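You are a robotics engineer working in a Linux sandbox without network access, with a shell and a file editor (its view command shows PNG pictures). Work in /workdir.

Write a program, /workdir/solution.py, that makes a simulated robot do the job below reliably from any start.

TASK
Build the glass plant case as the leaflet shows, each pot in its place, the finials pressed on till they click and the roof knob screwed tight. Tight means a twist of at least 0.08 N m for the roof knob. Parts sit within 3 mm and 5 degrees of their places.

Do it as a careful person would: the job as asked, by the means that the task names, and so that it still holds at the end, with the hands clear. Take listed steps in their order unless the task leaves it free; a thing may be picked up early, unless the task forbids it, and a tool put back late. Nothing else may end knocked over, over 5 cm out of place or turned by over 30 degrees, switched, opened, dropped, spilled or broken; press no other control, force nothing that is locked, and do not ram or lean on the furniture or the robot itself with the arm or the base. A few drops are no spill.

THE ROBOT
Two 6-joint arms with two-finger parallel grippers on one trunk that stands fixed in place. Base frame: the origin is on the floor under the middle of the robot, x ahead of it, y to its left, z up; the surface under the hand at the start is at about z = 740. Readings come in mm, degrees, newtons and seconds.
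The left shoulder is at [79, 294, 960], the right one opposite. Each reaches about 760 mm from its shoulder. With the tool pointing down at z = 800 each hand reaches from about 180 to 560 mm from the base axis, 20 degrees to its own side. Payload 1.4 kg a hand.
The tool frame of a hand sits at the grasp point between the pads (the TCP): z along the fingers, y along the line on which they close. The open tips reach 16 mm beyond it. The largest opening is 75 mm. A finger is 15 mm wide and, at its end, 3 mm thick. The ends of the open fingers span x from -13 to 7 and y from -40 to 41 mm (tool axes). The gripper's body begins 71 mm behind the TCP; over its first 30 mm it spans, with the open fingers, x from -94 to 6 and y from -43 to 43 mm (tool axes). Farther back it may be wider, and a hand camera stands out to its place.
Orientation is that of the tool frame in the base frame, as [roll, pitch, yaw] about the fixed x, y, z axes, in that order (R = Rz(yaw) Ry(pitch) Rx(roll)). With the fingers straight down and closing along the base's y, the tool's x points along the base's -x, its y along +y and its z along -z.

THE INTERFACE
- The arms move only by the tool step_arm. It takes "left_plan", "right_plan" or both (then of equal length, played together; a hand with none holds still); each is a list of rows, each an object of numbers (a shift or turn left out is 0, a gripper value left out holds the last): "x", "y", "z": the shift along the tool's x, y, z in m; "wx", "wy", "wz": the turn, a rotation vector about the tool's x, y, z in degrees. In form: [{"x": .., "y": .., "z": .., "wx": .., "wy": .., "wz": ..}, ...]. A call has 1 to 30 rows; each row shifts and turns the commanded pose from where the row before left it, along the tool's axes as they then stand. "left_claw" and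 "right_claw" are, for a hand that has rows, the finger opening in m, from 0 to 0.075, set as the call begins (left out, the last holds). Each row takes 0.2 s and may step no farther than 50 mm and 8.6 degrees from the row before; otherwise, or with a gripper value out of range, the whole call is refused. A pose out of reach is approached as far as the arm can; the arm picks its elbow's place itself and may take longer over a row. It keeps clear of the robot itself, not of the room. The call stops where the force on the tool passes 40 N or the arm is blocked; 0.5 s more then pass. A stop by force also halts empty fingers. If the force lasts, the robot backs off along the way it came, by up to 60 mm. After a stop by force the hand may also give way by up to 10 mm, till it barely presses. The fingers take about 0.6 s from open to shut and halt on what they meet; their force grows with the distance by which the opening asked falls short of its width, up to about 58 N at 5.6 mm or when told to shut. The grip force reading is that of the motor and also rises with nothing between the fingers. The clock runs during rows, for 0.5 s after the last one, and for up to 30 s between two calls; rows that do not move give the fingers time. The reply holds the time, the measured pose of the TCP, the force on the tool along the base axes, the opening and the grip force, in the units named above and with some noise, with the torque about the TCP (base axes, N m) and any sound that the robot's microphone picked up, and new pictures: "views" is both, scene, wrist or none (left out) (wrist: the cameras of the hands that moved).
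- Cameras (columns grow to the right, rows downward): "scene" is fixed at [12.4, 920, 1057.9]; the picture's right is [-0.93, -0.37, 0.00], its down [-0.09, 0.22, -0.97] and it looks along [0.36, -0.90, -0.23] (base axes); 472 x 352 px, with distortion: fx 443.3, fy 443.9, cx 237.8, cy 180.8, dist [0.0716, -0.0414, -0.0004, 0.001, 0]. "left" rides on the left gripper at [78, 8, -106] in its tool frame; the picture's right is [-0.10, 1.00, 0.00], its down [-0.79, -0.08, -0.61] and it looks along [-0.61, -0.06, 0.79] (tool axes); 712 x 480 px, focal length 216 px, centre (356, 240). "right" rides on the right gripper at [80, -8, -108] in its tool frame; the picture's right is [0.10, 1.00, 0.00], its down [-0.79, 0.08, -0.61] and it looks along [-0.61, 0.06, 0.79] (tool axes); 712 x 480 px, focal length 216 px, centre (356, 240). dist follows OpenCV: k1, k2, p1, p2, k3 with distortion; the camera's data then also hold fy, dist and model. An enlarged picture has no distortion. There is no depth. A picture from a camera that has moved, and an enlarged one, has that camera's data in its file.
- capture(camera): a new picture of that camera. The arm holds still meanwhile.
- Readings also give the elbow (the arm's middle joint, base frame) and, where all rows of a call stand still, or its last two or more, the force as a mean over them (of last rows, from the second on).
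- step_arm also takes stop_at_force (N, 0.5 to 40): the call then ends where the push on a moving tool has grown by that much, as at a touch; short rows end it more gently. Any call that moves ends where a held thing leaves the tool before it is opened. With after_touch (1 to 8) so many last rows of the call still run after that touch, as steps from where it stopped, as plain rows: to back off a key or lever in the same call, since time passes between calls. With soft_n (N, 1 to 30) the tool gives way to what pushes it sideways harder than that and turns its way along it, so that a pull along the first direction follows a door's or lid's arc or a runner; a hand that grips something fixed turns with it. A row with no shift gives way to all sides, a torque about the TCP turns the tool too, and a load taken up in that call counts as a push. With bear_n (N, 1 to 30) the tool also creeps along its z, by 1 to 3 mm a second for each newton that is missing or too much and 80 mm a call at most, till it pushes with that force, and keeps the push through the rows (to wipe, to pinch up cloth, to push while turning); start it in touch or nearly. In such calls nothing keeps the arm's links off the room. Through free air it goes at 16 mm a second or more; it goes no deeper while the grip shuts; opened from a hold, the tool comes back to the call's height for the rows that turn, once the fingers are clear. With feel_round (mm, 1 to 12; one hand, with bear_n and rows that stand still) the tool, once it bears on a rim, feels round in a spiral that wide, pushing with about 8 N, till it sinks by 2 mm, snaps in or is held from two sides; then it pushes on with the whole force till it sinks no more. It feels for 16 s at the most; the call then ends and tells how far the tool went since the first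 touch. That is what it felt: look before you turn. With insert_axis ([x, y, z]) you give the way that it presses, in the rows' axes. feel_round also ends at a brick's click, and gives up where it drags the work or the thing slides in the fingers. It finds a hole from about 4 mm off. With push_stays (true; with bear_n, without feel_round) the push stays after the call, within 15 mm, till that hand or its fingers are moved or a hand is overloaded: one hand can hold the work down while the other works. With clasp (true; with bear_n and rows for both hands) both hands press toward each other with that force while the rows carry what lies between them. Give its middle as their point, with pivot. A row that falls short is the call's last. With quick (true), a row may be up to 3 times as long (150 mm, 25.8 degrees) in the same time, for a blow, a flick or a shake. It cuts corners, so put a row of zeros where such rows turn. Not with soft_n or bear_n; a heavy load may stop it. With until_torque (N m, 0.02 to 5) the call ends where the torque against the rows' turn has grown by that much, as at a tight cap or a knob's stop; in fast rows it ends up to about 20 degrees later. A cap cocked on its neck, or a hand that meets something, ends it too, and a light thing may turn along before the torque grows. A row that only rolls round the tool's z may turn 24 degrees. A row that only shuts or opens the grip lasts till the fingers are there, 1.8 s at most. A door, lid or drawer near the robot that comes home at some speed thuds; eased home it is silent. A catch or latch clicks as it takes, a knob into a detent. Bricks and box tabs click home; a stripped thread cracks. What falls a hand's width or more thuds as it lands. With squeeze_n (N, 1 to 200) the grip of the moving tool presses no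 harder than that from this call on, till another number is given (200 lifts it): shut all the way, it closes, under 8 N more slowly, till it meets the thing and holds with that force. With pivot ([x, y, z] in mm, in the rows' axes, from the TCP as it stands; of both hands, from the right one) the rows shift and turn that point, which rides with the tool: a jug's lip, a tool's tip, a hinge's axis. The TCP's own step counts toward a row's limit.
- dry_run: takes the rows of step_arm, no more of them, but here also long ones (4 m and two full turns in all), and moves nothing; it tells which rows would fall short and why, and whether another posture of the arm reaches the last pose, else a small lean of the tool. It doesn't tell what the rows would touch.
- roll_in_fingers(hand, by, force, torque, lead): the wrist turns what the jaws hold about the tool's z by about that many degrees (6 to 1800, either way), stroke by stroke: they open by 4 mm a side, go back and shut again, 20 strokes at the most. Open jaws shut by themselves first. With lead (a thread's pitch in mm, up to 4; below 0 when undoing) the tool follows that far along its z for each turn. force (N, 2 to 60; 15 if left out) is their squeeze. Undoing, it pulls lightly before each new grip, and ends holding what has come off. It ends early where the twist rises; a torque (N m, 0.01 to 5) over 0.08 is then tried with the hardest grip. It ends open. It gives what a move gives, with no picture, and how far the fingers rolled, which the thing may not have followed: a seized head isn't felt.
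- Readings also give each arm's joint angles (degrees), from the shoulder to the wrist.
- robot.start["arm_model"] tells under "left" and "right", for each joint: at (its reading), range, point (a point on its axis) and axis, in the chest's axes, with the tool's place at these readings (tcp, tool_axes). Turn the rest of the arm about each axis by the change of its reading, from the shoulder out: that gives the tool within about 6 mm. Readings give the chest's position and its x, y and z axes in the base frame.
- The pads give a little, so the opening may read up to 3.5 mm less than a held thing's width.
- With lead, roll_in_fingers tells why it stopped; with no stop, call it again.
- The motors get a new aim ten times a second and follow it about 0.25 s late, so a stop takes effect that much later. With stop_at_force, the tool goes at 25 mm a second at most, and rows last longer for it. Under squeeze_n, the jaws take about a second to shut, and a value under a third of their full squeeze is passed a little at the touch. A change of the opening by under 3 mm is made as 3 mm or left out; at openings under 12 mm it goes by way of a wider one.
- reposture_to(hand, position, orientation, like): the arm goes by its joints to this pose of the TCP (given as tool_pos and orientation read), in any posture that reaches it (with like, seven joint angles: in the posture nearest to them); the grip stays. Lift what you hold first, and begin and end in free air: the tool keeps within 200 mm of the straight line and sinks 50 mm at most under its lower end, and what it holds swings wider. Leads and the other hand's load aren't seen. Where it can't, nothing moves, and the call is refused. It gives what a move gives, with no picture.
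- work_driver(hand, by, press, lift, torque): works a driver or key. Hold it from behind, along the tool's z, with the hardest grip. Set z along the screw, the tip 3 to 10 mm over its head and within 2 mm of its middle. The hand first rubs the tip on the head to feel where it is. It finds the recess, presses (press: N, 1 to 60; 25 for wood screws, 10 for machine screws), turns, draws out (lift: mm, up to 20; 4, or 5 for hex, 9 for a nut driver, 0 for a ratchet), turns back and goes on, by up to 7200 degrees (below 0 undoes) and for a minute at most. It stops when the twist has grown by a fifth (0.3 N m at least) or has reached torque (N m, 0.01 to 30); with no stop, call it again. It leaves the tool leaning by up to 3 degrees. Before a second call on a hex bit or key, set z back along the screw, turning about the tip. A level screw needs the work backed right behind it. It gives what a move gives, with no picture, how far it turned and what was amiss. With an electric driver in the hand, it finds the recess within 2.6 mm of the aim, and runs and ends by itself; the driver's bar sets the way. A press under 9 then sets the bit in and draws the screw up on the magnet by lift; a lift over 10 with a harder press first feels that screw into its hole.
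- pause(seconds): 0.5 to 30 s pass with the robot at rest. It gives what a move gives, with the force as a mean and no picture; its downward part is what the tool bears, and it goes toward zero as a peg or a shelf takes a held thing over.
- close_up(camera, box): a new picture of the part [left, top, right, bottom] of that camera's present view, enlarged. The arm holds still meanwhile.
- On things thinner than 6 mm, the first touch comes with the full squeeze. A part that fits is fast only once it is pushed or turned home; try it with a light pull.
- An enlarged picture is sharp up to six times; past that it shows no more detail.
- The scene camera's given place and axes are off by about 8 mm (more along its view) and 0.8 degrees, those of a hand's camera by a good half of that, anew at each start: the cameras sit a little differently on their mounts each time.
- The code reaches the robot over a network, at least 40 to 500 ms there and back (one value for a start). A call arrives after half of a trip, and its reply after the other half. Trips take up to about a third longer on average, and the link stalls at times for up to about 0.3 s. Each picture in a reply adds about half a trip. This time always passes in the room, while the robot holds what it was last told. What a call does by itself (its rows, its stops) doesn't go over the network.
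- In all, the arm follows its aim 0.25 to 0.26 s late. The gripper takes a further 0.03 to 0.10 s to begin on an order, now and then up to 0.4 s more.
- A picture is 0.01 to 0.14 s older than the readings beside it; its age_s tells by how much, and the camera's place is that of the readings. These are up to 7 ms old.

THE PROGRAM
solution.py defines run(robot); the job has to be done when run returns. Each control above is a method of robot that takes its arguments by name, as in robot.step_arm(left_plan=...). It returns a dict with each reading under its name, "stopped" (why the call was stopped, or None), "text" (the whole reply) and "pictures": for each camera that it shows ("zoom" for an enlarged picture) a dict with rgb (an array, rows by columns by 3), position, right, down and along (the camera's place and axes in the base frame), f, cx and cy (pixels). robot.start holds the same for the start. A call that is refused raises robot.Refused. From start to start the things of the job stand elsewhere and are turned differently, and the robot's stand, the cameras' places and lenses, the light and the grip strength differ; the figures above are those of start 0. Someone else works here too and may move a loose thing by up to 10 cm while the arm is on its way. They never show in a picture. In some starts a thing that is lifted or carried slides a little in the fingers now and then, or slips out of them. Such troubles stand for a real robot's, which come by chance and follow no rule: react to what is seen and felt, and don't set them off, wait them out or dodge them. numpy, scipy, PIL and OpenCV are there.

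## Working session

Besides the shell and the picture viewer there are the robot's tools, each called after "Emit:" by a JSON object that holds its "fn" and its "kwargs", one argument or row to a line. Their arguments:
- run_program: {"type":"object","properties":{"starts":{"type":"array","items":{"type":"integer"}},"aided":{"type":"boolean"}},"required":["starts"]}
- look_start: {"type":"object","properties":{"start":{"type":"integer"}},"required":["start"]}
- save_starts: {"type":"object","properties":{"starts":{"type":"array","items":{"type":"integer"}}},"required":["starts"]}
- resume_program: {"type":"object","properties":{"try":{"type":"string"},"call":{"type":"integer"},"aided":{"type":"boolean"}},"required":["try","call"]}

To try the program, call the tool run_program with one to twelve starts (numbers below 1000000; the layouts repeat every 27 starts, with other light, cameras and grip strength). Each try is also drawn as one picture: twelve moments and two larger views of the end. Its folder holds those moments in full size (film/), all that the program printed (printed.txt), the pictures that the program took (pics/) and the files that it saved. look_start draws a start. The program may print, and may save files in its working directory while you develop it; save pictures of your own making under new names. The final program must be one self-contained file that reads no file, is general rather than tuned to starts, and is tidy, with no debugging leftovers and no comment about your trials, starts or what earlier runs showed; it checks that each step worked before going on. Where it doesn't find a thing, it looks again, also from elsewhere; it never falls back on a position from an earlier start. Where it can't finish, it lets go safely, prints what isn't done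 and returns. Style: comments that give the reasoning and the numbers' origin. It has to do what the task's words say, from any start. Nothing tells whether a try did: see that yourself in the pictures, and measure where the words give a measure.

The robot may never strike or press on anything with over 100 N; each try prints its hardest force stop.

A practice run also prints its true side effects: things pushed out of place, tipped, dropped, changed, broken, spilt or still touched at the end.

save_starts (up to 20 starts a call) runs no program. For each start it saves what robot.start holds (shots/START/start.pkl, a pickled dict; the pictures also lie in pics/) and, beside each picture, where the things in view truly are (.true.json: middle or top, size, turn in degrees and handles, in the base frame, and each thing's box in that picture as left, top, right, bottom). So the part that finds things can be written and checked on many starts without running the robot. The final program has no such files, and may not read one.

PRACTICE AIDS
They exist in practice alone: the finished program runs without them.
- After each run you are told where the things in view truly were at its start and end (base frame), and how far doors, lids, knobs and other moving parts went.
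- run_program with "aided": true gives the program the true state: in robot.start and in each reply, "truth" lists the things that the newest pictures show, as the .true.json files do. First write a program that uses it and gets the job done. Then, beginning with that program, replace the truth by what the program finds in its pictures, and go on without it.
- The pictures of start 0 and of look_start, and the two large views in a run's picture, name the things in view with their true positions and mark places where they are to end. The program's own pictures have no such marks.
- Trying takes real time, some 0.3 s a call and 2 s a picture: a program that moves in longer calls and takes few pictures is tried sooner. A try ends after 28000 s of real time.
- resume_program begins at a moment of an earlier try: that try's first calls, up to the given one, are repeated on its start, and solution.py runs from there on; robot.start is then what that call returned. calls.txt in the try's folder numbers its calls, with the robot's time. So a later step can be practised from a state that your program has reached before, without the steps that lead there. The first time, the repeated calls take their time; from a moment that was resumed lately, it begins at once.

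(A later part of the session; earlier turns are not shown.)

```bash
cd /workdir && cat dev/src/50_arm.py dev/src/60_bench.py
```

```text
# ---------------------------------------------------------------------------------------------
# Moving and looking with one arm
# ---------------------------------------------------------------------------------------------

class Trouble(Exception):
    """A step did not work out."""


def camera_pose(picture):
    T = shift(*picture["position"])
    axes = np.array([picture["right"], picture["down"], picture["along"]]).T
    T[:3, :3] = Rotation.from_matrix(axes).as_matrix()
    return T


class Arm:
    """Poses given to and by this class are true poses; joint angles are readings."""

    def __init__(self, robot, hand):
        self.robot, self.hand = robot, hand
        self.side = 1 if hand == "left" else -1
        self.kin = Kinematics(robot.start["arm_model"][hand], np.array(robot.start["chest position"]))
        self.held_width = 0.0  # what the fingers read when they closed on their load
        self.clicked = False
        self.note(robot.start)
        mount = inverse(self.kin.forward(self.q)) @ camera_pose(robot.start["pictures"][hand])
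        self.model = ArmModel(self.kin, mount)
        self.aim = self.kin.forward(self.q)  # the commanded pose, in the readings' terms
        self.parked = False

    def note(self, reply):
        read = shift(*reply[self.hand + "_tool_pos"])
        read[:3, :3] = Rotation.from_euler("xyz", reply[self.hand + "_orientation"], degrees=True).as_matrix()
        self.q = self.kin.joints_for(read)
        self.width = reply[self.hand + "_width"]
        self.force = np.array(reply[self.hand + "_ft_force"])
        self.twist = reply[self.hand + "_ft_torque"][2]
        self.clicked |= any(sound in reply["text"] for sound in ("snap", "click"))
        self.reply = reply

    def resync(self):
        """After the robot has changed the command by itself, that is taken to be where the tool is."""
        self.aim = self.kin.forward(self.q)

    @property
    def slipped(self):
        return self.width < max(self.held_width - 5, self.held_width / 2)

    @property
    def pose(self):
        return self.model.true_pose(self.q)

    def joints_for(self, T):
        return self.model.joints_for(T)

    def play(self, rows, opening=None, **options):
        """Sends rows of (shift in mm, turn in degrees). Says whether the robot stopped them."""
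        keys = ("x", "y", "z", "wx", "wy", "wz")
        plan = [dict(zip(keys, map(float, np.multiply(row, [1e-3] * 3 + [1] * 3)))) for row in rows]
        if opening is not None:
            options[self.hand + "_claw"] = float(np.clip(opening, 0, 75)) / 1000
        for first in range(0, len(plan), 30):
            self.note(self.robot.step_arm(**{self.hand + "_plan": plan[first:first + 30]}, **options))
            if self.reply["stopped"]:
                self.resync()
                break
        else:
            self.aim = functools.reduce(np.matmul, from_vector(rows), self.aim)
        if self.slipped:
            raise Trouble("the %s hand lost its load" % self.hand)
        return bool(self.reply["stopped"])

    def follow(self, postures, stride=40.0, wait=0, **options):
        """Passes through these postures, at up to `stride` mm a row, easing in and out, after
        `wait` rows at rest."""
        corners = np.vstack([self.kin.joints_for(self.aim), postures])
        fine = np.vstack([np.linspace(a, b, 12, endpoint=False) for a, b in zip(corners, corners[1:])]
                         + [corners[-1:]])
        poses = self.kin.forward(fine)
        distance, angle = gap(poses[:-1], poses[1:])
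        way = np.r_[0, np.cumsum(np.maximum(distance, 5.5 * angle))] / stride
        count = int(np.ceil(way[-1] + 1.0)) if way[-1] > 0.3 else 1
        speeds = np.minimum(np.minimum(np.arange(count), np.arange(count)[::-1]) / 2 + 0.5, 1)
        marks = np.r_[0, np.cumsum(speeds)] / speeds.sum() * way[-1]
        poses = self.kin.forward(np.transpose([np.interp(marks, way, joint) for joint in fine.T]))
        rows = np.pad(to_vector(inverse(poses[:-1]) @ poses[1:]), ((wait, 1), (0, 0)))
        return self.play(rows, **options)

    @property
    def aimed(self):
        """Where the tool would be if nothing held it back."""
        return self.model.true_pose(self.kin.joints_for(self.aim))

    @property
    def lag(self):
        """How far the tool is held above its command."""
        return self.pose[2, 3] - self.aimed[2, 3]

    def slide(self, *goals, stride=25.0, **options):
        """Moves the command straight to each goal in turn."""
        poses = [between(A, B, np.linspace(0, 1, 2 + int(gap(A, B)[0] / 12))[1:])
                 for A, B in zip((self.aimed, *goals), goals)]
        return self.follow(self.joints_for(np.concatenate(poses)), stride, **options)

    def nudge(self, goal, point, share, down=0.0):
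        """Changes the command by a share of what the tool lacks to the goal, turning about a point
        of the tool frame, and takes it `down` besides."""
        here = shift(*place_of(self.pose, point))
        miss = to_vector(inverse(here) @ goal @ inverse(self.pose) @ here)
        return self.slide(raised(here @ from_vector(share * miss) @ inverse(here) @ self.aimed, -down), stride=12)

    def settle(self, goal, points=((0, 0, 0),), within=0.6):
        """Brings some points of the tool frame to where they are at the goal. The joints stick and
        then slip by about a millimetre, so each correction takes only part of the miss."""
        for _ in range(5):
            if norm((apply(goal, points) - apply(self.pose, points)) * [1, 1, 0.5], axis=1).max() < within:
                break
            self.nudge(goal, np.mean(points, 0), 0.7)

    def set_fingers(self, opening, **options):
        self.play([np.zeros(6)], opening, **options)

    def picture(self, box):
        return self.robot.close_up(camera=self.hand, box=[float(side) for side in box])["pictures"]["zoom"]

    def view(self, point=None, radius=0.0, box=None):
        """A new picture: whole, or enlarged to a box of pixels or to `radius` mm round a point."""
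        whole = self.robot.start["pictures"][self.hand]
        size = np.array(whole["rgb"].shape[1::-1], float)
        if point is not None:
            seen = place_of(inverse(self.pose @ self.model.mount()), point)
            depth = max(seen[2], 30)
            half = size / 2 * np.clip(2 * radius * whole["f"] / depth / size[1], 1 / 6, 1)
            middle = np.clip(seen[:2] / depth * whole["f"] + size / 2, half, size - half)
            box = (*(middle - half), *(middle + half))
        picture = self.picture(box or (0, 0, *size))
        return View(picture, self.pose @ self.model.mount(), hand_solids(self.width) @ inverse(self.pose))


# ---------------------------------------------------------------------------------------------
# What stands on the table, and how the arms get about without touching it
# ---------------------------------------------------------------------------------------------

NOWHERE = shift(z=-2000)  # where a thing is kept while its place is not known


class Thing:
    """A part or a holder. Its pose is kept relative to `base`: a holder, the plinth or an arm."""

    def __init__(self, name, kind, local=NOWHERE, base=None):
        self.name, self.kind, self.shape = name, kind, kind.shape
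        self.local, self.base = local, base

    @property
    def pose(self):
        return self.base.pose @ self.local if self.base else self.local

    @property
    def middle(self):
        return place_of(self.pose, self.shape.middle)

    @property
    def lost(self):
        return self.pose[2, 3] < 0

    def put(self, pose, base=None):
        self.base = base
        self.local = inverse(base.pose) @ pose if base else pose

    def lay(self, seen):
        """Notes that it lies on the table, in the stance nearest to how it was seen."""
        stance = min(self.kind.stances, key=lambda stance: abs(lean_of(stance) - lean_of(seen)))
        yaw = bearing(seen[:, 2]) if lean_of(stance) > 45 else yaw_of(seen)
        foot = place_of(seen, self.shape.middle) - place_of(turn(Z_AXIS, yaw) @ stance, self.shape.middle)
        self.put(flat_pose(foot[0], foot[1], TABLE, yaw) @ stance)


class Bench:
    # The table (set low, since fingertips must come close to it), the arms' platform with their
    # feet and its mast, and a ceiling below what the mast carries.
    FIXED = [box(0, 2000, -2000, 2000, 0, TABLE - 3), box(-300, 176, -420, 420, 780, 850),
             block(55, 55, 850, 1010, 68, 300), block(55, 55, 850, 1010, 68, -300),
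             block(50, 50, 850, 2000, -50), block(2000, 2000, 1400, 2000)]
    PACE = np.array([7, 7, 6, 4, 4, 2.5])  # about how many mm the hand moves per degree of a joint

    def __init__(self, robot):
        self.arms = [Arm(robot, "left"), Arm(robot, "right")]
        self.things = []
        self.barred = []  # further room that is kept out of

    def add(self, *details):
        self.things.append(Thing(*details))
        return self.things[-1]

    def carried(self, arm):
        return next((thing for thing in self.things if thing.base is arm), None)

    def family(self, thing):
        return [thing] + [other for other in self.things if other.base is thing]

    def solids(self, without=()):
        things = [thing for thing in self.things if thing not in without and not thing.lost]
        return np.concatenate([np.array(self.FIXED + self.barred)]
                              + [thing.shape.solids @ inverse(thing.pose) for thing in things])

    def blockers(self, without=()):
        """The solids that may hide one thing behind another."""
        things = [thing for thing in self.things if thing not in without and not thing.lost]
        return np.concatenate([self.FIXED[1:]] + [thing.shape.opaque @ inverse(thing.pose) for thing in things])

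    def clearance(self, arm, q, width, solids, load=None):
        """For each posture, the least room between these solids and the hand, the forearm and a
        load (points in the tool frame), or between the hand and its own upper arm."""
        q = np.reshape(q, (-1, 6))
        if len(q) > 60:
            return np.concatenate([self.clearance(arm, some, width, solids, load)
                                   for some in np.array_split(q, 2)])
        spheres = hand_spheres(round(width), tuple(arm.model.given_mount[:3, 3]))
        if load is not None:
            spheres = np.vstack([spheres, np.c_[load, np.zeros(len(load))]])
        centres = apply(arm.model.true_pose(q), spheres[:, :3])
        links, points = arm.kin.links(q + arm.model.joint_errors(q)), arm.kin.points
        shoulder, elbow, fourth = (place_of(links[j], points[j])[:, None] for j in (1, 2, 3))
        motor = place_of(links[3], points[4] - (46, 0, 0))[:, None]  # that of joint 5 stands out
        forearm = np.hstack([motor, fourth + np.linspace(0, 0.7, 4)[:, None] * (elbow - fourth)])
        along = np.clip(((centres - shoulder) * unit(elbow - shoulder)).sum(-1, keepdims=True), 0, 264)
        own = norm(centres - shoulder - along * unit(elbow - shoulder), axis=-1) - 36
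        solids = np.concatenate([solids, [block(70, 70, 850, 1300, 75, -315 * arm.side)]])  # the parked arm
        room = np.minimum(depth_outside(solids, centres), own) - spheres[:, 3]
        return np.minimum(room.min(1), depth_outside(solids, forearm).min(1) - 44)

    @staticmethod
    def stopovers(arm, ends):
        """Postures that a way between two others is likely to need."""
        back = np.array([0, -1, 0, 1, 0, 0])  # this raises the wrist at any reach and keeps its pitch
        sides = []
        for q in ends:
            tool = arm.model.true_pose(q)
            near = arm.joints_for(np.concatenate([raised(tool, [40, 90, 150]), tool @ shift(z=[-50, -100])]))
            sides.append(np.vstack([q + np.outer(range(4, 45, 5), back), near, near + 10 * back, near + 20 * back]))
        # Turning the hand while it is drawn in or stretched out gets it round things that it can't
        # pass over.
        rng = np.random.default_rng(0)
        first, last = (rng.choice(side, 130) for side in sides)
        middles = first + rng.uniform(0, 1, first.shape) * (last - first)
        middles += rng.uniform(-1, 1, first.shape) * [10, 8, 25, 25, 15, 15]
        return np.clip(np.vstack([*sides, middles]), *(arm.kin.limits + [3, -3]).T)

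    def route(self, arm, goal, width):
        """Postures that lead to the goal with room to spare, or None. It is the shortest way in a
        net of stopovers, whose links are only checked when they are about to be used."""
        held = self.carried(arm)
        solids = self.solids([held])
        load = apply(held.local, held.shape.hull) if held else None
        ends = np.array([arm.q, goal])
        room = self.clearance(arm, ends, width, solids, load)
        if room[1] < -2 or arm.kin.slack(goal) < -1:
            return None

        def apart(a, b):
            return norm((a[:, None] - b) * self.PACE, axis=-1)

        def spare(q):
            # A moving arm cuts corners by a centimetre, so the room must grow away from the ends.
            wanted = np.minimum((room + 0.06 * apart(q, ends)).min(1), 14) - 1
            return self.clearance(arm, q, width, solids, load) - wanted

        @functools.cache
        def spare_between(a, b):
            return spare(np.linspace(nodes[a], nodes[b], 3 + int(lengths[a, b] / 20))).min()

        nodes = self.stopovers(arm, ends)
        nodes = np.vstack([ends, nodes[(arm.kin.slack(nodes) > -5) & (spare(nodes) > -2)]])
        lengths = apart(nodes, nodes)
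        for allowance in (0, 5):
            costs = lengths + 25
            for _ in range(400):
                before = dijkstra(costs, indices=1, return_predecessors=True)[1]
                way = [0]
                while way[-1] not in (1, -9999):
                    way.append(before[way[-1]])
                if way[-1] != 1:
                    break
                blocked = [(a, b) for a, b in zip(way, way[1:]) if spare_between(a, b) < -allowance]
                if not blocked:
                    return nodes[way[1:]]
                for a, b in blocked:
                    costs[a, b] = costs[b, a] = np.inf
        return None

    def go(self, arm, *choices, opening=None):
        if gap(arm.pose, arm.aimed)[0] > 6:
            arm.resync()
        ways = (self.route(arm, arm.joints_for(tool), opening or arm.width) for tool in choices[:6])
        way = next((way for way in ways if way is not None), None)
        if way is None:
            raise Trouble("no free way for the %s arm" % arm.hand)
        arm.parked = False
        if arm.follow(way, 36 if self.carried(arm) else 46, opening=opening):
            raise Trouble("the %s arm was stopped: %s" % (arm.hand, arm.reply["stopped"]))

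    def park(self, arm):
        """Out to its own side, where the other arm never comes."""
        if not arm.parked:
            self.go(arm, pointing((225, 510 * arm.side, 1010), 50 * arm.side))
            arm.parked = True

    def travel(self, arm, *choices, opening=None):
        """Goes to the first of these tool poses that there is a way to."""
        for other in self.arms:
            if other is not arm:
                self.park(other)
        self.go(arm, *choices, opening=opening)

    def viewpoints(self, arm, point, distance, without=()):
        """Tool poses that the arm can take with a point about this far off in the clear part of
        its camera's view, the camera's places, and a cost for each."""
        turned, tilt, side, back = combinations(range(-90, 91, 30), range(-15, 61, 15), (-25, 0, 25),
                                                np.array([1, 1.35, 1.8, 2.4]) * (distance - 120))
        # The point is put 20 degrees off the fingers' line, where they hide least.
        tools = (pointing(point, bearing(point[:2] - arm.kin.base), tilt, side) @ turn(Z_AXIS, -turned)
                 @ shift(0.36 * (back + 108) - 80, 0, -back))
        q = arm.joints_for(tools)
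        keep = np.flatnonzero(arm.kin.slack(q) > 4)
        keep = keep[self.clearance(arm, q[keep], arm.width, self.solids([self.carried(arm)])) > 16]
        eyes = place_of(tools[keep], arm.model.given_mount[:3, 3])
        slant = np.degrees(np.arccos(unit(eyes - point)[:, 2]))
        blockers = self.blockers(without)
        blocked = sum(hidden(blockers, point + (9 * a, 9 * b, 0), eyes, 2) for a, b in CORNERS)
        return tools[keep], eyes, norm(eyes - point, axis=1) / distance + (slant / 60) ** 2 + 0.5 * blocked
```

```bash
cd /workdir && cat dev/src/65_survey.py
```

```text
# ---------------------------------------------------------------------------------------------
# Finding the things
# ---------------------------------------------------------------------------------------------

def table_doubt(T, view, slid, unsure=1.3, spun=None):
    """How a thing may be off: slid over the table by so many mm and spun by so many degrees, and
    seen from a camera whose pose is good to about `unsure` mm and 0.3 times as many degrees."""
    spun = 0.7 * slid if spun is None else spun
    return np.hstack([doubt_about(T, shift(*T[:3, 3]), [slid, slid, 0.7, 0, 0, spun]),
                      doubt_about(T, view.pose, unsure * np.array([1, 1, 1, 0.3, 0.3, 0.3]))])


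def as_one(things):
    return Group([(thing.shape, inverse(things[0].pose) @ thing.pose) for thing in things])


class Survey(Bench):
    # Tool places (x, y, heading, tilt) from which the left hand sees its half of the table.
    SWEEP = ((300, 95, -25, 0), (370, 100, -20, 30), (300, 330, 0, 0), (400, 310, 0, 30),
             (290, 480, 15, 10), (380, 470, 0, 30))

    def __init__(self, robot):
        super().__init__(robot)
        self.calibration = Calibration({arm.hand: arm.model for arm in self.arms})
        self.mat = None
        self.eyes = []  # from where it has looked in vain
        self.plinth = self.add("plinth", PLINTH)
        self.rack, self.stand = self.add("pane rack", RACK), self.add("post stand", STAND)
        self.easel, self.frame = self.add("leaflet", EASEL), self.add("frame", FRAME)
        self.roof, self.grid = self.add("roof", ROOF), self.add("grid", GRID)
        self.knob = self.add("knob", KNOB)
        self.pots = [self.add("pot", POT) for _ in range(4)]
        self.finials = [self.add("finial", FINIAL) for _ in range(4)]
        self.posts = [self.add("post", POST, shift(x, 0, 5), self.stand) for x in (-69, -23, 23, 69)]
        self.panes = [self.add("pane", SHORT_PANE if y < 0 else LONG_PANE, shift(0, y, 5), self.rack)
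                      for y in (-54, -18, 18, 54)]

    def sight_fingers(self, arm):
        """The fingers are a known shape at a known place in the tool frame: they tell how the
        camera truly sits."""
        for opening in (25, 75):
            arm.set_fingers(opening)
            view = View(arm.picture((236, 160, 476, 322)), arm.model.mount())
            doubt = doubt_about(np.eye(4), view.pose, ArmModel.SPREAD[ArmModel.MOUNT])
            fit = fit_pose(finger_shape(arm.width), np.eye(4), doubt, [view])
            if fit.good():
                self.calibration.add_fingers(arm.hand, view, fit)
        self.calibration.solve()

    def first_sight(self, arm):
        """Finds the plinth while the arm's readings may still be 6 degrees off."""
        shape = PLINTH.shape
        for y, tilt in ((40, 12), (130, 25), (-60, 12), (220, 15), (-30, 30)):
            self.travel(arm, pointing((310, y + 30 * arm.side, 990), -25 * arm.side, tilt))
            view = arm.view()
            search = Search([view], 9, (450, 50), (330, 420))
            guesses = search.places(plan_edges(shape, np.eye(4)), range(0, 180, 5), 12)
            fits = [fit_pose(shape, T, table_doubt(T, view, 4, 8), [view]) for T in guesses]
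            for fit in sorted(fits, key=lambda fit: -fit.share):
                if not fit.good(0.6, 200):
                    continue
                # The top frame has nearly the same outline, only lower.
                T = raised(fit.pose, 7)
                if fit.share > fit_pose(FRAME.shape, T, table_doubt(T, view, 8, 8), [view]).share:
                    return view, fit
        raise Trouble("the plinth was not found")

    def calibrate(self, arm):
        """Looks at the plinth from postures as unlike as may be, and fits the arm's errors, till
        the pictures come out as foreseen."""
        plinth = self.plinth
        self.sight_fingers(arm)
        view, fit = self.first_sight(arm)
        if not plinth.lost and abs(wrapped(yaw_of(fit.pose) - yaw_of(plinth.pose))) > 90:
            T = fit.pose @ turn(Z_AXIS, 180)
            fit = fit_pose(plinth.shape, T, table_doubt(T, view, 4, 8), [view], rough=False)
        used, foreseen = [], 0
        while len(used) < 12:
            if fit.good(0.55, 100):
                foreseen = foreseen + 1 if gap(fit.pose, plinth.pose)[0] < 4 else 0
                self.calibration.add_sighting(arm.hand, arm.q, view, fit)
                self.calibration.solve()
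                plinth.put(self.calibration.plinth)
            used.append(arm.q)
            if len(used) >= 6 and foreseen >= 2:
                return
            tools, _, cost = self.viewpoints(arm, plinth.middle, 290, [plinth])
            unlike = norm((arm.joints_for(tools)[:, None] - used) * [1, 1, 1, 1, 1.5, 0.6], axis=2).min(1)
            self.travel(arm, *tools[np.argsort(cost - unlike / 40)])
            view = arm.view(plinth.middle, 135)
            for unsure in (3, 7, 14):
                fit = fit_pose(plinth.shape, plinth.pose, table_doubt(plinth.pose, view, 1, unsure), [view])
                if fit.good(0.55, 100):
                    break
        raise Trouble("the %s arm's pictures do not agree with its readings" % arm.hand)

    def sweep(self, arm):
        arm.set_fingers(0)
        views = []
        for x, y, heading, tilt in self.SWEEP:
            self.travel(arm, pointing((x, y * arm.side, 1005), heading * arm.side, tilt))
            views.append(arm.view(box=(166, 4, 546, 260)))  # the part above the fingers
        return views

    def look_at(self, point, radius, without=(), arms=None, like=None):
        """A picture of a point from a good place, not far from the posture `like` if one is given,
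        and not from where it has looked in vain."""
        options = []
        for arm in arms or self.arms:
            tools, eyes, cost = self.viewpoints(arm, point, max(240, 150 + radius), without)
            way = norm((arm.joints_for(tools) - (arm.q if like is None else like)) * self.PACE, axis=1)
            cost += way / 700 + 0.2 * arm.parked + sum(np.exp(-norm(eyes - eye, axis=1) / 90) for eye in self.eyes)
            if len(cost):
                options.append((cost.min(), arm.side, arm, tools[np.argsort(cost)]))
        if not options:
            raise Trouble("there is no place to look from")
        _, _, arm, tools = min(options)
        self.travel(arm, *tools)
        return arm.view(point, radius)

    def on_mat(self, points):
        """How far points lie inside the mat's outline."""
        corners = self.mat
        inwards = unit((np.roll(corners, -1, 0) - corners) @ [[0, 1], [-1, 0]])
        return (points[..., :2] @ inwards.T - (corners * inwards).sum(1)).min(-1)

    def judge(self, thing, guess, views, spun):
        """Fits a thing and what it holds in the two views that should show most of it. Gives a
        merit (true ones reach 0.6 to 0.95), the pose and the colour within its outline."""
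        family = self.family(thing)
        shape, blockers = as_one(family), self.blockers(family)
        views = [view.behind(blockers) for view in views if view.shows(apply(guess, thing.shape.hull)).any()]
        views.sort(key=lambda view: -len(visible_edges(thing.shape, guess, view))
                   * (view.f / norm(view.eye - guess[:3, 3])) ** 1.5)
        fits = [fit_pose(shape, guess, table_doubt(guess, view, 4, spun=spun), [view]) for view in views[:2]]
        if not fits:
            return 0.0, guess, None
        merit = np.mean([max(fit.share * min(fit.count / 20, 1) - 0.008 * fit.surprise ** 2, 0) for fit in fits])
        colour = None
        if thing.kind.fold == 24:
            inside, outside = outline_colours(thing.shape, fits[0].pose, views[0])
            colour = np.median(inside, 0) if len(inside) else np.zeros(3)
            if thing.kind.brass:
                merit *= np.clip(1.5 - 5 * norm(colour - BRASS), 0.3, 1)
        return merit, fits[0].pose, colour

    def guesses(self, thing, search, stances, count):
        """Where the search's views may show such a thing, best first."""
        kind, guesses = thing.kind, [(0.0, NOWHERE, None)]
        taken = depth_outside(self.solids()[len(self.FIXED + self.barred):], search.cells + (0, 0, 12)) < 5
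        liking = (self.on_mat(search.cells) > -75) & ~taken
        if kind.brass:
            liking = liking * (np.clip(search.brass(9), 0, 0.15) + 0.02)
        step = int(np.clip(300 / thing.shape.radius, 2, 15))  # so that no edge is skipped by over 5 mm
        for stance in stances:
            lopsided = lean_of(stance) > 45 or self.family(thing)[1:]
            yaws = range(0, 360 if lopsided else 360 // kind.fold, step)
            if kind is EASEL:  # it faces the robot from behind the work
                liking &= (search.cells[..., 0] > self.plinth.pose[0, 3] + 70)
                liking &= (search.cells[..., 0] < self.mat[:, 0].min() + 540)
                yaws = range(-30, 31, step)
            for T in search.places(plan_edges(as_one(self.family(thing)), stance), yaws, count, liking):
                guesses.append(self.judge(thing, T @ stance, search.views, step))
        return sorted(guesses, key=lambda guess: -guess[0])

    def find(self, things, search, stances):
        """Finds those of these alike things that are lost. A doubtful guess gets a close look."""
        missing = [thing for thing in things if thing.lost]
        kind, vain = things[0].kind, []
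        for merit, pose, colour in self.guesses(missing[0], search, stances, 5 + len(missing) * (8 if kind.brass else 3)):
            middle = place_of(pose, kind.shape.middle)
            if not missing or merit < 0.3 or len(vain) > 3:
                break
            if any(norm(middle - other) < 14 for other in vain + [thing.middle for thing in self.things]):
                continue
            if merit < 0.7 and kind is not EASEL:
                view = self.look_at(middle, kind.shape.radius + 55).behind(self.blockers())
                closer = Search([view], 4, middle[:2], [kind.shape.radius + 30] * 2)
                merit, pose, colour = self.guesses(missing[0], closer, stances, 4)[0]
            if merit > 0.45:
                missing[0].colour = colour
                missing.pop(0).lay(pose)
            else:
                vain.append(middle)
        return not missing

    def look_for(self, things, near, stances=None, spots=99):
        """Looks where the things were, from two sides, and then all over the mat."""
        low, high = self.mat.min(0), self.mat.max(0)
        grid = combinations(np.arange(low[0] + 70, 790, 170), np.linspace(low[1] + 70, high[1] - 70, 6)).T
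        self.eyes = []
        for x, y in ([near[:2]] * 2 + sorted(grid, key=lambda spot: norm(spot - near[:2])))[:spots]:
            try:
                view = self.look_at(np.array([x, y, TABLE + 10]), 110 + things[0].shape.radius)
                search = Search([view.behind(self.blockers())], 5, (x, y), (260, 260))
                if self.find(things, search, stances or things[0].kind.stances):
                    self.eyes = []
                    return True
                self.eyes = [view.eye]
            except Trouble:
                continue
        return False

    def survey(self):
        # Nothing of the kit stands higher than the posts, except the leaflet at the back.
        self.barred = [box(0, 2000, -2000, 2000, 0, 900), box(600, 2000, -2000, 2000, 0, 1100)]
        for arm in self.arms:
            self.calibrate(arm)
        search = Search([view.behind(self.blockers()) for arm in self.arms[::-1] for view in self.sweep(arm)])
        self.mat = search.mat()
        for things in ([self.rack], [self.stand], [self.easel], [self.frame], [self.roof], [self.grid],
                       self.pots, [self.knob], self.finials):
            usual = things[0].kind.stances[:1]
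            if not self.find(things, search, usual) and things[0] is not self.easel:
                known = [thing.middle for thing in things if not thing.lost] or [self.plinth.middle]
                # A finial or the knob may be hidden for now, and is looked for again in its turn.
                if not self.look_for(things, np.mean(known, 0), usual) and not things[0].kind.brass:
                    raise Trouble("a %s was not found" % things[0].name)
        self.name_pots()
        # Other work lies beside the mat, none of it higher than a pot.
        across = np.concatenate([self.mat[:, 1]] + [apply(thing.pose, thing.shape.hull)[:, 1] + side
                                                    for thing in self.things if not thing.lost for side in (20, -20)])
        self.barred = [box(0, 2000, across.max() + 25, 2000, 0, TABLE + 70),
                       box(0, 2000, across.min() - 25, -2000, 0, TABLE + 70)]

    def name_pots(self):
        """Shares out the four colours so that they fit best, which a colour cast does not upset."""
        names = min(itertools.permutations(POT_COLOURS), key=lambda names: sum(
            norm(pot.colour - POT_COLOURS[name]) ** 2 for pot, name in zip(self.pots, names)))
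        for pot, name in zip(self.pots, names):
            pot.name = name + " pot"
```

```bash
cd /workdir && cat dev/src/70_plan.py
```

```text
# ---------------------------------------------------------------------------------------------
# Planning: which hand takes a part in which way, and where the plinth has to stand for that
# ---------------------------------------------------------------------------------------------

LIFT = 26  # a part is lifted straight by this much: the holders' holes are 17 mm deep
THREAD = 5.5  # how far the knob sinks as it is screwed on, in about six turns
DETOUR = 0.9  # the cost of putting a part down on the way; an easy hold costs about 0.3


class Seat:
    """A place for a part, on the table or in a `base`.

    entry:  how far above that place the part may first touch what guides it
    aim:    how well it has to be aimed there
    home:   a part that comes to rest lower than this is in; one that rests higher is caught
    guides: the kinds of things in the base that tell best where the place is
    """

    def __init__(self, local, base=None, entry=0.0, aim=0.8, home=3.5, guides=()):
        self.local, self.base = local, base
        self.entry, self.aim, self.home, self.guides = entry, aim, home, guides

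    @property
    def pose(self):
        return self.base.pose @ self.local if self.base else self.local


class Leg:
    """One carry: the arm, its pose in the part's frame, its opening, and the seat with the spin
    about z at which the part arrives there. `choice` is the hold's place in a table of costs."""

    def __init__(self, arm, grip, opening, seat, spin=np.eye(4), choice=None):
        self.arm, self.grip, self.opening = arm, grip, opening
        self.seat, self.spin, self.choice = seat, spin, choice


def raked(thing, frames):
    """Where the middle of a small part ends when the frame that lies round it is moved there."""
    inside = np.clip(place_of(inverse(frames), thing.middle), (-57, -32, 0), (57, 32, 40))
    return (frames[..., :3, :3] @ inside[..., None])[..., 0] + frames[..., :3, 3]


class Planner(Survey):
    def __init__(self, robot):
        super().__init__(robot)
        plinth = self.plinth
        self.kept_clear = []  # solids over the ways of the plinth and the rack
        self.coming = np.zeros((0, PLANES, 4))  # the room that the finished case will take
        self.rack_home = None  # where the rack stood before it was pulled
        self.rng = np.random.default_rng(0)
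        self.sockets = [Seat(shift(x, y, 7), plinth, 17, home=6) for x, y in SOCKETS]
        # A pane has to pass the posts' pins, which end 131 mm above the plinth's top.
        groove = functools.partial(Seat, base=plinth, entry=131, home=5, guides=(PLINTH, POST))
        self.grooves = {LONG_PANE: [groove(shift(0, y, 24)) for y in (55, -55)],
                        SHORT_PANE: [groove(flat_pose(x, 0, 24, 90)) for x in (80, -80)]}
        self.pins = [Seat(shift(x, y, 144), plinth, 11, home=6, guides=(FRAME, POST)) for x, y in SOCKETS]
        self.seats = {GRID: Seat(shift(z=6), plinth, 18, 1.1),
                      FRAME: Seat(shift(z=134), plinth, 21, 1.0, guides=(POST,)),
                      ROOF: Seat(shift(z=138), plinth, 29, 1.1, 3, (FRAME,)),
                      KNOB: Seat(shift(z=199 + THREAD), plinth, 4.5, 0.6, 2.2, (ROOF,))}
        slots = [Seat(pane.local, self.rack, 17, home=6) for pane in self.panes]
        holes = [Seat(post.local, self.stand, 17, home=6) for post in self.posts]
        self.holes = {POST: holes + self.sockets, SHORT_PANE: slots[:2], LONG_PANE: slots[2:]}

    def ease(self, kind, poses, rise, solids=None):
        """Costs [pose, arm, spin, grip] of holding a thing at these poses: for joints near their
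        limits, a leaning hand and, if solids are given, little room and a blocked view."""
        poses = np.reshape(poses, (-1, 4, 4))
        spins = kind.spins if lean_of(poses[0]) < 45 else kind.spins[:1]
        tools = poses[:, None, None] @ spins[:, None] @ kind.grips
        path = np.array([tools, tools @ shift(z=-kind.back), raised(tools, rise)])
        costs = []
        for arm in self.arms:
            q = arm.joints_for(path)
            slack = arm.kin.slack(q).min(0)
            cost = np.where(slack > 1.5, np.exp(-np.abs(slack) / 7), np.inf) + ((180 - lean_of(tools)) / 90) ** 2
            cost[..., kind.exact:] += 0.15
            cost[..., kind.askew] += 0.6
            for opening in np.unique(kind.openings) if solids is not None else ():
                some = np.isfinite(cost) & (kind.openings == opening)
                if some.any():
                    room = self.clearance(arm, q[:, some], opening, solids).reshape(3, -1).min(0)
                    cost[some] += np.where(room > -1, 0.9 * np.exp(-np.abs(room + 1) / 4), np.inf)
                    eyes = place_of(path[1][some], arm.model.given_mount[:3, 3])
                    cost[some] += np.mean([hidden(solids, point, eyes, -1)
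                                           for point in apply(poses[0], thinned(kind.shape.hull, 7))], 0)
            costs.append(cost)
        return np.stack(costs, 1)

    def takeable(self, thing, solids):
        return np.isfinite(self.ease(thing.kind, thing.pose, LIFT, solids)).any()

    def loose(self):
        """The parts that lie on the table by themselves."""
        return [thing for thing in self.things
                if len(thing.kind.grips) and not (thing.base or thing.lost or thing is self.plinth)]

    def is_free(self, seat):
        return all(norm(thing.pose[:3, 3] - seat.pose[:3, 3]) > 5 for thing in self.things)

    def ground(self, without=()):
        """The things on the table as plain boxes."""
        return [thing.shape.bounds @ inverse(thing.pose) for thing in self.things
                if not (thing in without or thing.base or thing.lost)]

    def spots(self, thing):
        """Free seats where a part may be put down and taken anew."""
        seats = [seat for seat in self.holes.get(thing.kind, ()) if self.is_free(seat)]
        ground = np.array(self.ground([thing]) + self.kept_clear)
        for stance in thing.kind.stances[:0 if thing.kind in self.holes else 1]:
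            x, y, yaw = self.rng.uniform((200, -560, 0), (680, 600, 360), (9000, 3)).T
            poses = flat_pose(x, y, TABLE, yaw) @ stance
            poses = poses[norm(poses[:, :2, 3] - thing.pose[:2, 3], axis=1) > 15]
            for points in ([thing.shape.middle], thing.shape.filling):
                points = apply(poses, points) * [1, 1, 0] + [0, 0, TABLE + 5]
                room = np.array([depth_outside(ground, some) for some in np.swapaxes(points, 0, 1)]).T
                poses = poses[np.minimum(room - 12, self.on_mat(points) - 3).min(1) > 0]
            seats += [Seat(pose, aim=4, home=6) for pose in poses[:200]]
        return seats

    def plan(self, thing, seat, detour=DETOUR, failed=(), held=None):
        """The next leg towards the seat: straight there, or to a spot where it can be taken in a
        better way or by the other hand. Without a seat, just to any free spot. The legs that have
        `failed` blur the costs, so that they are not tried over and over. `held` is the leg under way."""
        kind, now = thing.kind, self.solids([thing])
        later = now if seat else np.concatenate([now, self.coming])

        def costs_at(seat, solids=now):
            costs = self.ease(kind, seat.pose, max(seat.entry + 12, LIFT), solids)[0]
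            for leg in filter(None, failed):
                costs[leg.choice[0], :, leg.choice[2]] += 0.15
            return costs + self.rng.uniform(0, 0.15 * len(failed), costs.shape)

        if held:
            here = np.full((2, kind.fold, len(kind.grips)), np.inf)
            here[held.choice] = 0
        else:
            here = costs_at(Seat(thing.pose))
        start, best = here.min(1), (np.inf,)
        if seat:
            there = costs_at(seat)
            there[..., kind.exact:] = np.inf
            end = there.min(1)
            best = ((start + end).min(), seat, there)

        def by_way_of(costs):
            hold = costs.min(-2)
            onward = (hold + end).min((-2, -1)) if seat else hold.min((-2, -1))
            # Where no single stop will do, one that gets the part into easy reach is a step ahead.
            return (start + hold).min((-2, -1)) + np.minimum(onward, hold.min((-2, -1)) + 6) + detour

        if not seat or best[0] > start.min() + end.min() + detour:
            spots = self.spots(thing)
            rough = [by_way_of(self.ease(kind, spot.pose, LIFT)[0]) for spot in spots]
            for count, index in enumerate(np.argsort(rough)[:60]):
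                costs = costs_at(spots[index], later)
                best = min(best, (by_way_of(costs), spots[index], costs), key=lambda way: way[0])
                if count >= 8 and best[0] < 5:
                    break
        if not np.isfinite(best[0]):
            raise Trouble("no hand can carry the %s" % thing.name)
        _, seat, there = best
        arm, grip = np.unravel_index((start + there.min(1)).argmin(), start.shape)
        first, last = here[arm, :, grip].argmin(), there[arm, :, grip].argmin()
        return Leg(self.arms[arm], kind.spins[first] @ kind.grips[grip], kind.openings[grip], seat,
                   kind.spins[last] @ inverse(kind.spins[first]), (arm, first, grip))

    def hardest(self, kind, seats):
        """Of the free seats the one that is hardest to reach: it goes first, while there is room."""
        seats = [seat for seat in seats if self.is_free(seat)]
        costs = self.ease(kind, [seat.pose for seat in seats], seats[0].entry + 12)
        arm = self.ease(kind, [thing.pose for thing in self.things if thing.kind is kind and thing.base is not self.plinth],
                        LIFT).min((0, 2, 3)).argmin()
        return seats[costs[:, arm, :, :kind.exact].min((1, 2)).argmax()]

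    def stroke(self, knob):
        """The arm and the tool poses for the longest clockwise turn of the knob. The fingers are
        44 mm off the wrist's axis, so turning takes reach, of which a leaning hand has more. They
        hold deep, since the knob will sink."""
        ways, solids = [], self.solids([knob])
        for arm, lean in itertools.product(self.arms, (0, 15, 30)):
            grip = pinches((0, 0, 18 - THREAD), 7, (lean,))[0] @ shift(x=3)
            tools = knob.pose @ turn(Z_AXIS, -np.arange(0, 540, 6)) @ grip
            q = arm.joints_for(np.array([tools, tools @ shift(z=-KNOB.back)]))
            fine = (arm.kin.slack(q).min(0) > 2) & (self.clearance(arm, q[0], 40, solids) > 1)
            for first in np.flatnonzero(fine[:60]):
                count = np.logical_and.accumulate(fine[first:first + 26]).sum()
                ways.append((6 * count - 2 * lean, arm, tools[first:first + count]))
        if not ways:
            raise Trouble("no hand can turn the knob")
        return max(ways, key=lambda way: way[0])[1:]

    def slide_leg(self, thing, handle, goal, solids):
        """The cost and the leg for sliding a thing to a goal by a handle that is part of it."""
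        kind, poses = handle.kind, between(thing.pose, goal, np.linspace(0, 1, 3)) @ inverse(thing.pose) @ handle.pose
        costs = sum(self.ease(kind, pose, 0, solids)[0] for pose in poses)
        arm, spin, grip = np.unravel_index(costs.argmin(), costs.shape)
        return costs.min(), Leg(self.arms[arm], kind.spins[spin] @ kind.grips[grip], kind.openings[grip], Seat(goal))

    def rake_way(self, thing, solids):
        """How the frame may serve to draw in a small part that lies out of reach: the seat at
        which it is laid round the part and the one to which it is pulled, or None."""
        base = min((arm.kin.base for arm in self.arms), key=lambda base: norm(thing.middle[:2] - base))
        yaw, x, y, aside, pull = combinations(range(0, 180, 15), (-43, 0, 43), (-18, 0, 18), (-30, 0, 30), (60, 90))
        far = flat_pose(*thing.middle[:2], TABLE, yaw) @ shift(-x, -y)
        way = turn(Z_AXIS, bearing(base - thing.middle[:2]) + aside)[:, :3, 0] * pull[:, None]
        near = shift(*way.T) @ far
        drawn = norm(raked(thing, near)[:, :2] - base, axis=1)
        points = np.hstack([apply(poses, FRAME.shape.filling + (0, 0, 4)) for poses in (far, near)])
        fits = (drawn < 660) & (depth_outside(solids[1:], points).min(1) > 8)
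        for index in np.flatnonzero(fits)[np.argsort(norm(far[fits, :2, 3] - base, axis=1))[:10]]:
            frame = Thing("frame", FRAME, far[index])
            if self.slide_leg(frame, frame, near[index], solids)[0] < 4:
                return Seat(far[index], entry=2 * (thing.middle[2] - TABLE), aim=3, home=6), near[index]
        return None

    def rack_site(self):
        """Where the rack has to stand for the farthest pane in it, and to free the pots behind it.
        The wrist lies in the plane of a pane that the hand grips, so no lean of the hand helps
        with one that is out of reach."""
        home = self.rack.pose if self.rack_home is None else self.rack_home
        family = self.family(self.rack)
        pane = max(family[1:], key=lambda pane: pane.local[1, 3])
        pulls = np.arange(0, 200, 8)
        sites = home @ shift(y=-pulls)
        costs = np.maximum(self.ease(pane.kind, sites @ pane.local, LIFT).min((1, 2, 3)), 0.25) + pulls / 500
        rack = np.concatenate([thing.shape.solids @ inverse(thing.pose) for thing in family]) @ self.rack.pose
        behind = [pot for pot in self.loose() if pot.kind is POT and place_of(inverse(home), pot.middle)[1] > 50]
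        for index in np.argsort(costs):
            # The rack is taken 15 mm short of the site, since it won't end there exactly.
            solids = np.concatenate([self.FIXED, rack @ inverse(sites[index] @ shift(y=15 * (index > 0)))])
            if all(self.takeable(pot, solids) for pot in behind):
                return sites[index]
        return sites[costs.argmin()]

    def swept(self, thing, goal):
        return list(thing.shape.bounds @ inverse(between(thing.pose, goal, np.linspace(0, 1, 8))))

    def in_the_way(self, thing, goal, room=10):
        solids = np.array(self.swept(thing, goal))
        others = [other for other in self.things if not (other is thing or other.base or other.lost)]
        return [other for other in others
                if depth_outside(solids, apply(other.pose, other.shape.filling) * [1, 1, 0] + [0, 0, TABLE + 5]).min() < room]

    def site_costs(self, sites):
        """How hard the building is with the plinth at each of these poses."""
        total = np.zeros(len(sites))
        jobs = [(POST, self.sockets), *self.grooves.items(), (FINIAL, self.pins)]
        for kind, seats in jobs + [(kind, [self.seats[kind]]) for kind in (FRAME, ROOF, KNOB)]:
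            # Panes can't be handed over, and posts only by way of a socket.
            holder = {POST: self.stand, LONG_PANE: self.rack, SHORT_PANE: self.rack}.get(kind)
            extra = np.zeros(2)
            if holder:
                extra[np.argmax([norm(holder.middle[:2] - arm.kin.base) for arm in self.arms])] = 1 if kind is POST else 9
            for seat in seats:
                costs = self.ease(kind.sparse, sites @ seat.local, seat.entry + 12).min((2, 3))
                total += np.minimum((costs + extra).min(1), 9)
        return total

    def best_site(self, stuck):
        """Where the plinth should stand, and the leg that drags it there (None if it does).
        Things in the way can be put aside, except those that are `stuck`."""
        plinth, now = self.plinth, self.plinth.pose
        x, y, spin = combinations(range(280, 470, 20), range(-60, 260, 24), range(-36, 37, 12))
        sites = flat_pose(x, y, TABLE, yaw_of(now) + spin)
        holders = self.swept(self.rack, self.rack_site())
        holders += [thing.shape.bounds @ inverse(thing.pose) for thing in (self.stand, self.easel)]
        points = apply(sites, plinth.shape.filling[plinth.shape.filling[:, 2] < 5] + (0, 0, 5))
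        room, inside = depth_outside(np.array(holders), points).min(1), self.on_mat(points).min(1)

        # Pulled by a wall, the plinth swings round like a trailer; its weight bears about 100 mm
        # from its middle. A hold will do if that swing is about the wanted one.
        holds = (PLINTH.spins[:, None] @ PLINTH.grips).reshape(-1, 4, 4)
        held = place_of(holds, (0, 0, 7))
        lever, way = held @ now[:3, :3].T, apply(sites, held) - apply(now, held)
        before, length = wrapped(bearing(lever) - bearing(way)), norm(lever[:, :2], axis=1)
        decay = np.exp(-norm(way, axis=2) * length / (length ** 2 + 100 ** 2))
        swing = 2 * np.degrees(np.arctan(np.tan(np.radians(before) / 2) * decay)) - before
        awkward = ((swing - spin[:, None]) / 8) ** 2 + (before / 110) ** 4

        keep = (room > 12) & (inside > -22) & (awkward.min(1) < 1.5)  # the table has a rim beyond the mat
        sites, awkward = sites[keep], awkward[keep]
        costs = (self.site_costs(sites) + gap(now, sites)[0] / 250 + np.exp(-room[keep] / 20)
                 + np.maximum(-inside[keep], 0) / 30)
        best = (self.site_costs(now[None])[0] - 0.7, None)
        here = self.ease(PLINTH, now, 0, self.solids([plinth]))[0].reshape(2, -1)
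        for index in np.argsort(costs)[:40]:
            site = sites[index]
            others = self.in_the_way(plinth, site)
            cost = costs[index] + sum(np.inf if other in stuck else 0.3 + other.shape.radius / 100
                                      for other in others)
            if cost < best[0]:
                there = self.ease(PLINTH, site, 0, self.solids([plinth] + others))[0].reshape(2, -1)
                hold = here + there + awkward[index]
                arm, grip = np.unravel_index(hold.argmin(), hold.shape)
                leg = Leg(self.arms[arm], holds[grip], PLINTH.openings[0], Seat(site))
                best = min(best, (cost + hold.min() / 2, leg), key=lambda way: way[0])
        return best[1]
```

```bash
cd /workdir && cat dev/src/75_hands.py
```

```text
# ---------------------------------------------------------------------------------------------
# Taking and setting down. The last millimetres always go by what the hand's own camera sees of
# the part and of its seat, so that the arm's remaining errors cancel.
# ---------------------------------------------------------------------------------------------

class Hands(Planner):
    def see(self, things, views, doubt, pose=None):
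        """Fits things that are fixed to one another; unless that is clear, also with more doubt."""
        shape, blockers = as_one(things), self.blockers(things)
        views = [view.behind(blockers) for view in views]
        best, to_beat = None, 0.5
        for factor in (1, 3, 7):
            fit = fit_pose(shape, things[0].pose if pose is None else pose, factor * doubt, views)
            if fit.good(to_beat):
                best, to_beat = fit.pose, fit.share + 0.06
            if to_beat > 0.9:
                break
        if best is None:
            raise Trouble("the %s is not where it was expected" % things[0].name)
        return best

    def look_again(self, thing, arm=None, like=None):
        """Looks from well above at a thing on the table. Says whether it had moved."""
        before = thing.pose
        view = self.look_at(thing.middle, thing.shape.radius + 55, self.family(thing), arm and [arm], like)
        merit, seen, _ = self.judge(thing, before, [view], 4)
        thing.put(NOWHERE)
        if merit < 0.75:  # a holder that is off by one hole would still fit quite well
            search = Search([view.behind(self.blockers())], 4, before[:2, 3], [thing.shape.radius + 110] * 2)
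            rival = self.guesses(thing, search, thing.kind.stances, 4)[0]
            if rival[0] > merit + 0.08:
                merit, seen, _ = rival
        if merit > 0.45:
            thing.lay(seen)
        elif not self.look_for([thing], before[:3, 3]):
            if not len(thing.kind.grips) or thing is self.plinth:
                thing.put(before)  # what it holds is still to be kept clear of
            raise Trouble("the %s was not found" % thing.name)
        # Of the poses that look alike, the one nearest to the old one is the true one.
        if lean_of(thing.pose) < 45:
            thing.put(min(thing.pose @ thing.kind.spins, key=lambda pose: gap(pose, before)[1]))
        return norm(place_of(before, thing.shape.middle) - thing.middle) > 8 or gap(before, thing.pose)[1] > 8

    def locate(self, thing, seats=()):
        """Finds a part that is not where it should be: in a hole near by, or on the table."""
        near = self.plinth.middle if thing.lost else thing.middle
        thing.put(NOWHERE)
        seats = [seat for seat in (*seats, *self.holes.get(thing.kind, ()))
                 if seat.base and self.is_free(seat) and norm(seat.pose[:2, 3] - near[:2]) < 150]
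        for seat in sorted(seats, key=lambda seat: norm(seat.pose[:2, 3] - near[:2])):
            view = self.look_at(place_of(seat.pose, thing.shape.middle), thing.shape.radius + 30)
            merit, seen, _ = self.judge(thing, seat.pose, [view], 2)
            if merit > 0.6 and gap(seen, seat.pose)[0] < 8:
                return thing.put(seat.pose, seat.base)
        if not self.look_for([thing], near):
            raise Trouble("the %s was not found" % thing.name)

    def withdraw(self, arm, distance, opening, wait=3):
        """Opens the fingers and draws them back along themselves, as far as the arm can."""
        arm.held_width = 0.0
        tools = arm.pose @ shift(z=-np.linspace(0, distance, 8))
        reached = np.logical_and.accumulate(arm.kin.slack(arm.joints_for(tools)) > -8)
        arm.slide(tools[max(reached.sum() - 1, 0)], stride=20, wait=wait, opening=max(opening, 13))

    def grasp(self, thing, leg):
        """Closes the fingers on a thing. Gives its pose in the tool frame."""
        arm, kind = leg.arm, thing.kind
        self.travel(arm, thing.pose @ leg.grip @ shift(z=-kind.back), opening=leg.opening)
        view = arm.view(thing.middle, thing.shape.radius + 25)
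        doubt = table_doubt(thing.pose, view, 1.5)
        if thing.base:
            doubt = np.hstack([doubt, np.diag([0, 0, 0, 0.6, 0.6, 0])])  # it may lean in its hole
        tool = self.see([thing], [view], doubt) @ leg.grip
        if gap(tool, thing.pose @ leg.grip)[0] > 12:
            raise Trouble("the %s has moved" % thing.name)
        try:
            free = arm.force
            if (arm.slide(tool @ shift(z=8 - kind.back), tool, stride=20) or gap(tool, arm.pose)[0] > 9
                    or norm(arm.force - free) > 18):
                raise Trouble("the fingers could not get round the %s" % thing.name)
            arm.settle(tool, within=1.2)
            missed = to_vector(inverse(tool) @ arm.pose)
            arm.set_fingers(0)
            if not max(kind.width - 4.5, 1) < arm.width < leg.opening - 8 or norm(missed[:3]) > 4:
                raise Trouble("the fingers did not close well on the %s" % thing.name)
        except Trouble:
            self.withdraw(arm, kind.back, leg.opening)
            raise
        arm.held_width = arm.width
        # The pads centre it and square it up; along them it stays as it was.
        return inverse(leg.grip @ from_vector(missed * [1, 0, 1, 0, 1, 0]))

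    def take(self, thing, leg):
        """Lifts a part. Fingers that come askew turn it to lie along them, and it is left so."""
        local = self.grasp(thing, leg)
        if thing.kind.askew[leg.choice[2]]:
            self.let_go(leg.arm, thing)
        else:
            within = [] if thing.base else self.in_the_way(thing, thing.pose, 0)
            rise = max([LIFT] + [2 * (other.middle[2] - TABLE) + 5 for other in within])
            thing.local, thing.base = local, leg.arm
            leg.arm.slide(raised(leg.arm.aimed, rise + 3), stride=12)

    @staticmethod
    def feet(thing):
        """The corners of a part's foot, in its own frame."""
        x, y, _ = thing.shape.filling.max(0)
        return np.array([(a * x, b * y, 0) for a, b in CORNERS])

    def see_both(self, arm, thing, seat):
        """Looks at the held part and its seat, whole and close up. Gives the seat's pose."""
        feet = self.feet(thing)
        views = [arm.view(thing.middle, max(thing.shape.radius + 20, 100 if seat.base else 0))]
        if seat.base:
            spots = apply(thing.pose, feet if thing.shape.radius > 76 else [(0, 0, 0)])
            spots = spots[::2] if feet[0, 1] < 5 else spots
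            views += [arm.view(spot, 38) for spot in spots if len(spots) < 2 or views[0].shows(spot[None] + 0.0)]
        doubt = doubt_about(thing.pose, arm.pose, [1.2, 0.4, 1.2, 0.6, 1.5, 0.6])
        try:
            thing.put(self.see([thing], views, doubt), arm)
        except Trouble:
            if seat.base:
                raise
        if not seat.base:
            return seat.pose  # on the table it is set down by touch
        guides = [other for other in self.family(seat.base) if other.kind in seat.guides] or [seat.base]
        known = guides[0].pose
        return self.see(guides, views, table_doubt(known, views[0], 1.0)) @ inverse(known) @ seat.pose

    def hover(self, thing, leg):
        """Brings the part over its seat. Gives the pose at which it will be home, as seen from there."""
        arm, seat = leg.arm, leg.seat
        self.travel(arm, raised(seat.pose @ leg.spin, seat.entry + 12) @ inverse(thing.local))
        for _ in range(3):
            goal = self.see_both(arm, thing, seat) @ leg.spin
            above = raised(goal, seat.entry + 12)
            if norm(apply(above, self.feet(thing)) - apply(thing.pose, self.feet(thing)), axis=1).max() < 9:
                break
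            arm.slide(above @ inverse(thing.local))
        return goal

    @staticmethod
    def height(thing, goal):
        return place_of(inverse(goal) @ thing.pose, (0, 0, 0))[2]

    def lower(self, arm, thing, goal, seat):
        """Lowers the part till it rests on something, and gives its height there. The arm is a
        spring of about 2 N per mm, so the way that it lags behind its command tells of a touch
        better than its force reading."""
        feet = apply(thing.local, self.feet(thing))
        tool = goal @ inverse(thing.local)
        arm.slide(raised(tool, seat.entry + 4))
        arm.settle(raised(tool, seat.entry + 4), feet, seat.aim)
        free, height, weight = min(arm.lag, 1), self.height(thing, goal), arm.force[2]
        while height > -4:
            # Short steps, so that being caught costs 25 N at most.
            step = np.clip(height + 6 - (arm.lag - free), 4, 9 if height > seat.entry - 32 else 13)
            stopped = arm.nudge(raised(tool, height), feet.mean(0), 0.4, step)
            before, height = height, self.height(thing, goal)
            slight = 2.5 if arm.force[2] - weight > 9 else 4.5 if before - height < 0.6 * step else 8
            if stopped or arm.lag - free > slight:
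                break
        return height

    def press_on(self, thing, leg):
        """Grips a part where it sits and pushes harder and harder, till the click or to about 30 N.
        The wrist gives way under the push, so the tool is steered back to its line at each step."""
        arm = leg.arm
        foot = self.grasp(thing, leg)[:3, 3]
        tool, free = arm.pose, min(arm.force[2], 3)
        arm.held_width, arm.clicked = 0.0, False
        for _ in range(14):
            if (arm.clicked or arm.force[2] - free > 28
                    or arm.nudge(raised(tool, arm.pose[2, 3] - tool[2, 3]), foot, 0.7, 4)):
                break
        self.let_go(arm, thing)

    def screw_on(self, knob):
        """Turns the knob stroke by stroke till it binds. Squeezing with 35 N, the pads slip on it at
        about 0.5 N m, which spares the thread; 0.2 N m stands clear of the reading's noise and is
        well over the 0.08 N m that count as tight."""
        arm, tools = self.stroke(knob)
        local = self.grasp(knob, Leg(arm, inverse(knob.pose) @ tools[0], KNOB.openings[0], None))
        axis = shift(*place_of(arm.pose @ local, (0, 0, 18)))
        tools = axis @ turn(Z_AXIS, -6 * np.arange(len(tools))) @ inverse(axis) @ arm.aimed
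        arm.held_width, friction, tight = 0.0, None, False
        for _ in range(600 // len(tools)):  # ten turns
            arm.set_fingers(0, squeeze_n=35)
            if arm.width < KNOB.width - 6:
                break
            if arm.follow(arm.joints_for(raised(tools, -2.5)), 45, until_torque=0.25):
                # A stop takes the strain off, so the twist is put on once more to be read at rest.
                arm.slide(axis @ turn(Z_AXIS, -9) @ inverse(axis) @ arm.pose, stride=12)
            friction = np.clip(arm.twist, 0, 0.15) if friction is None else friction
            tight = arm.twist - friction > 0.2
            if tight:
                break
            arm.follow(arm.joints_for(tools[gap(tools, arm.pose)[1].argmin()::-1]), 45, 3, opening=35)
        self.let_go(arm, knob)
        if not tight:
            raise Trouble("the knob did not get tight")
        knob.put(raised(self.seats[KNOB].pose, -THREAD), self.plinth)

    def let_go(self, arm, thing):
        """Takes the strain off the arm first, or it would spring against the part."""
        arm.slide(raised(arm.pose, -1))
        self.withdraw(arm, thing.kind.back, max(arm.width, thing.kind.width) + 9)

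    def check_seated(self, arm, thing, goal):
        """Looks whether the part has stayed where it was let go."""
        view = arm.view(thing.middle, thing.shape.radius + 25)
        doubt = np.hstack([table_doubt(goal, view, 1.0, 0.5), np.diag([0, 0, 0, 0.6, 0.6, 0])])
        seen = self.see([thing], [view], doubt, goal)
        off = place_of(seen, thing.shape.middle) - place_of(goal, thing.shape.middle)
        ray = unit(thing.middle - view.eye)
        off -= 0.6 * (off @ ray) * ray  # one picture tells the distance least well
        if norm(off[:2]) > 2.8 or abs(off[2]) > 4 or lean_of(inverse(goal) @ seen) > 4:
            thing.put(seen, thing.base)
            raise Trouble("the %s does not sit in its place" % thing.name)

    def set_down(self, thing, leg):
        arm, seat = leg.arm, leg.seat
        # If the seen place does not take it, places round that are tried.
        for x, y in ((0, 0), (0, 0), (1.2, 0), (-1.2, 0), (0, 1.2), (0, -1.2)):
            goal = shift(x, y) @ self.hover(thing, leg)
            arm.clicked = False
            height = self.lower(arm, thing, goal, seat)
            if thing.kind is KNOB and seat.base:  # it drops so little that only a picture can tell
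                height = self.height(thing, self.see_both(arm, thing, seat))
            if height < seat.home:
                break
            arm.slide(raised(goal, seat.entry + 12) @ inverse(thing.local), stride=15)
        else:
            raise Trouble("the %s does not go in" % thing.name)
        thing.put(seat.pose @ leg.spin, seat.base)
        self.let_go(arm, thing)
        if seat.base and seat not in self.pins:  # a finial's click is yet to come
            self.check_seated(arm, thing, goal)
```

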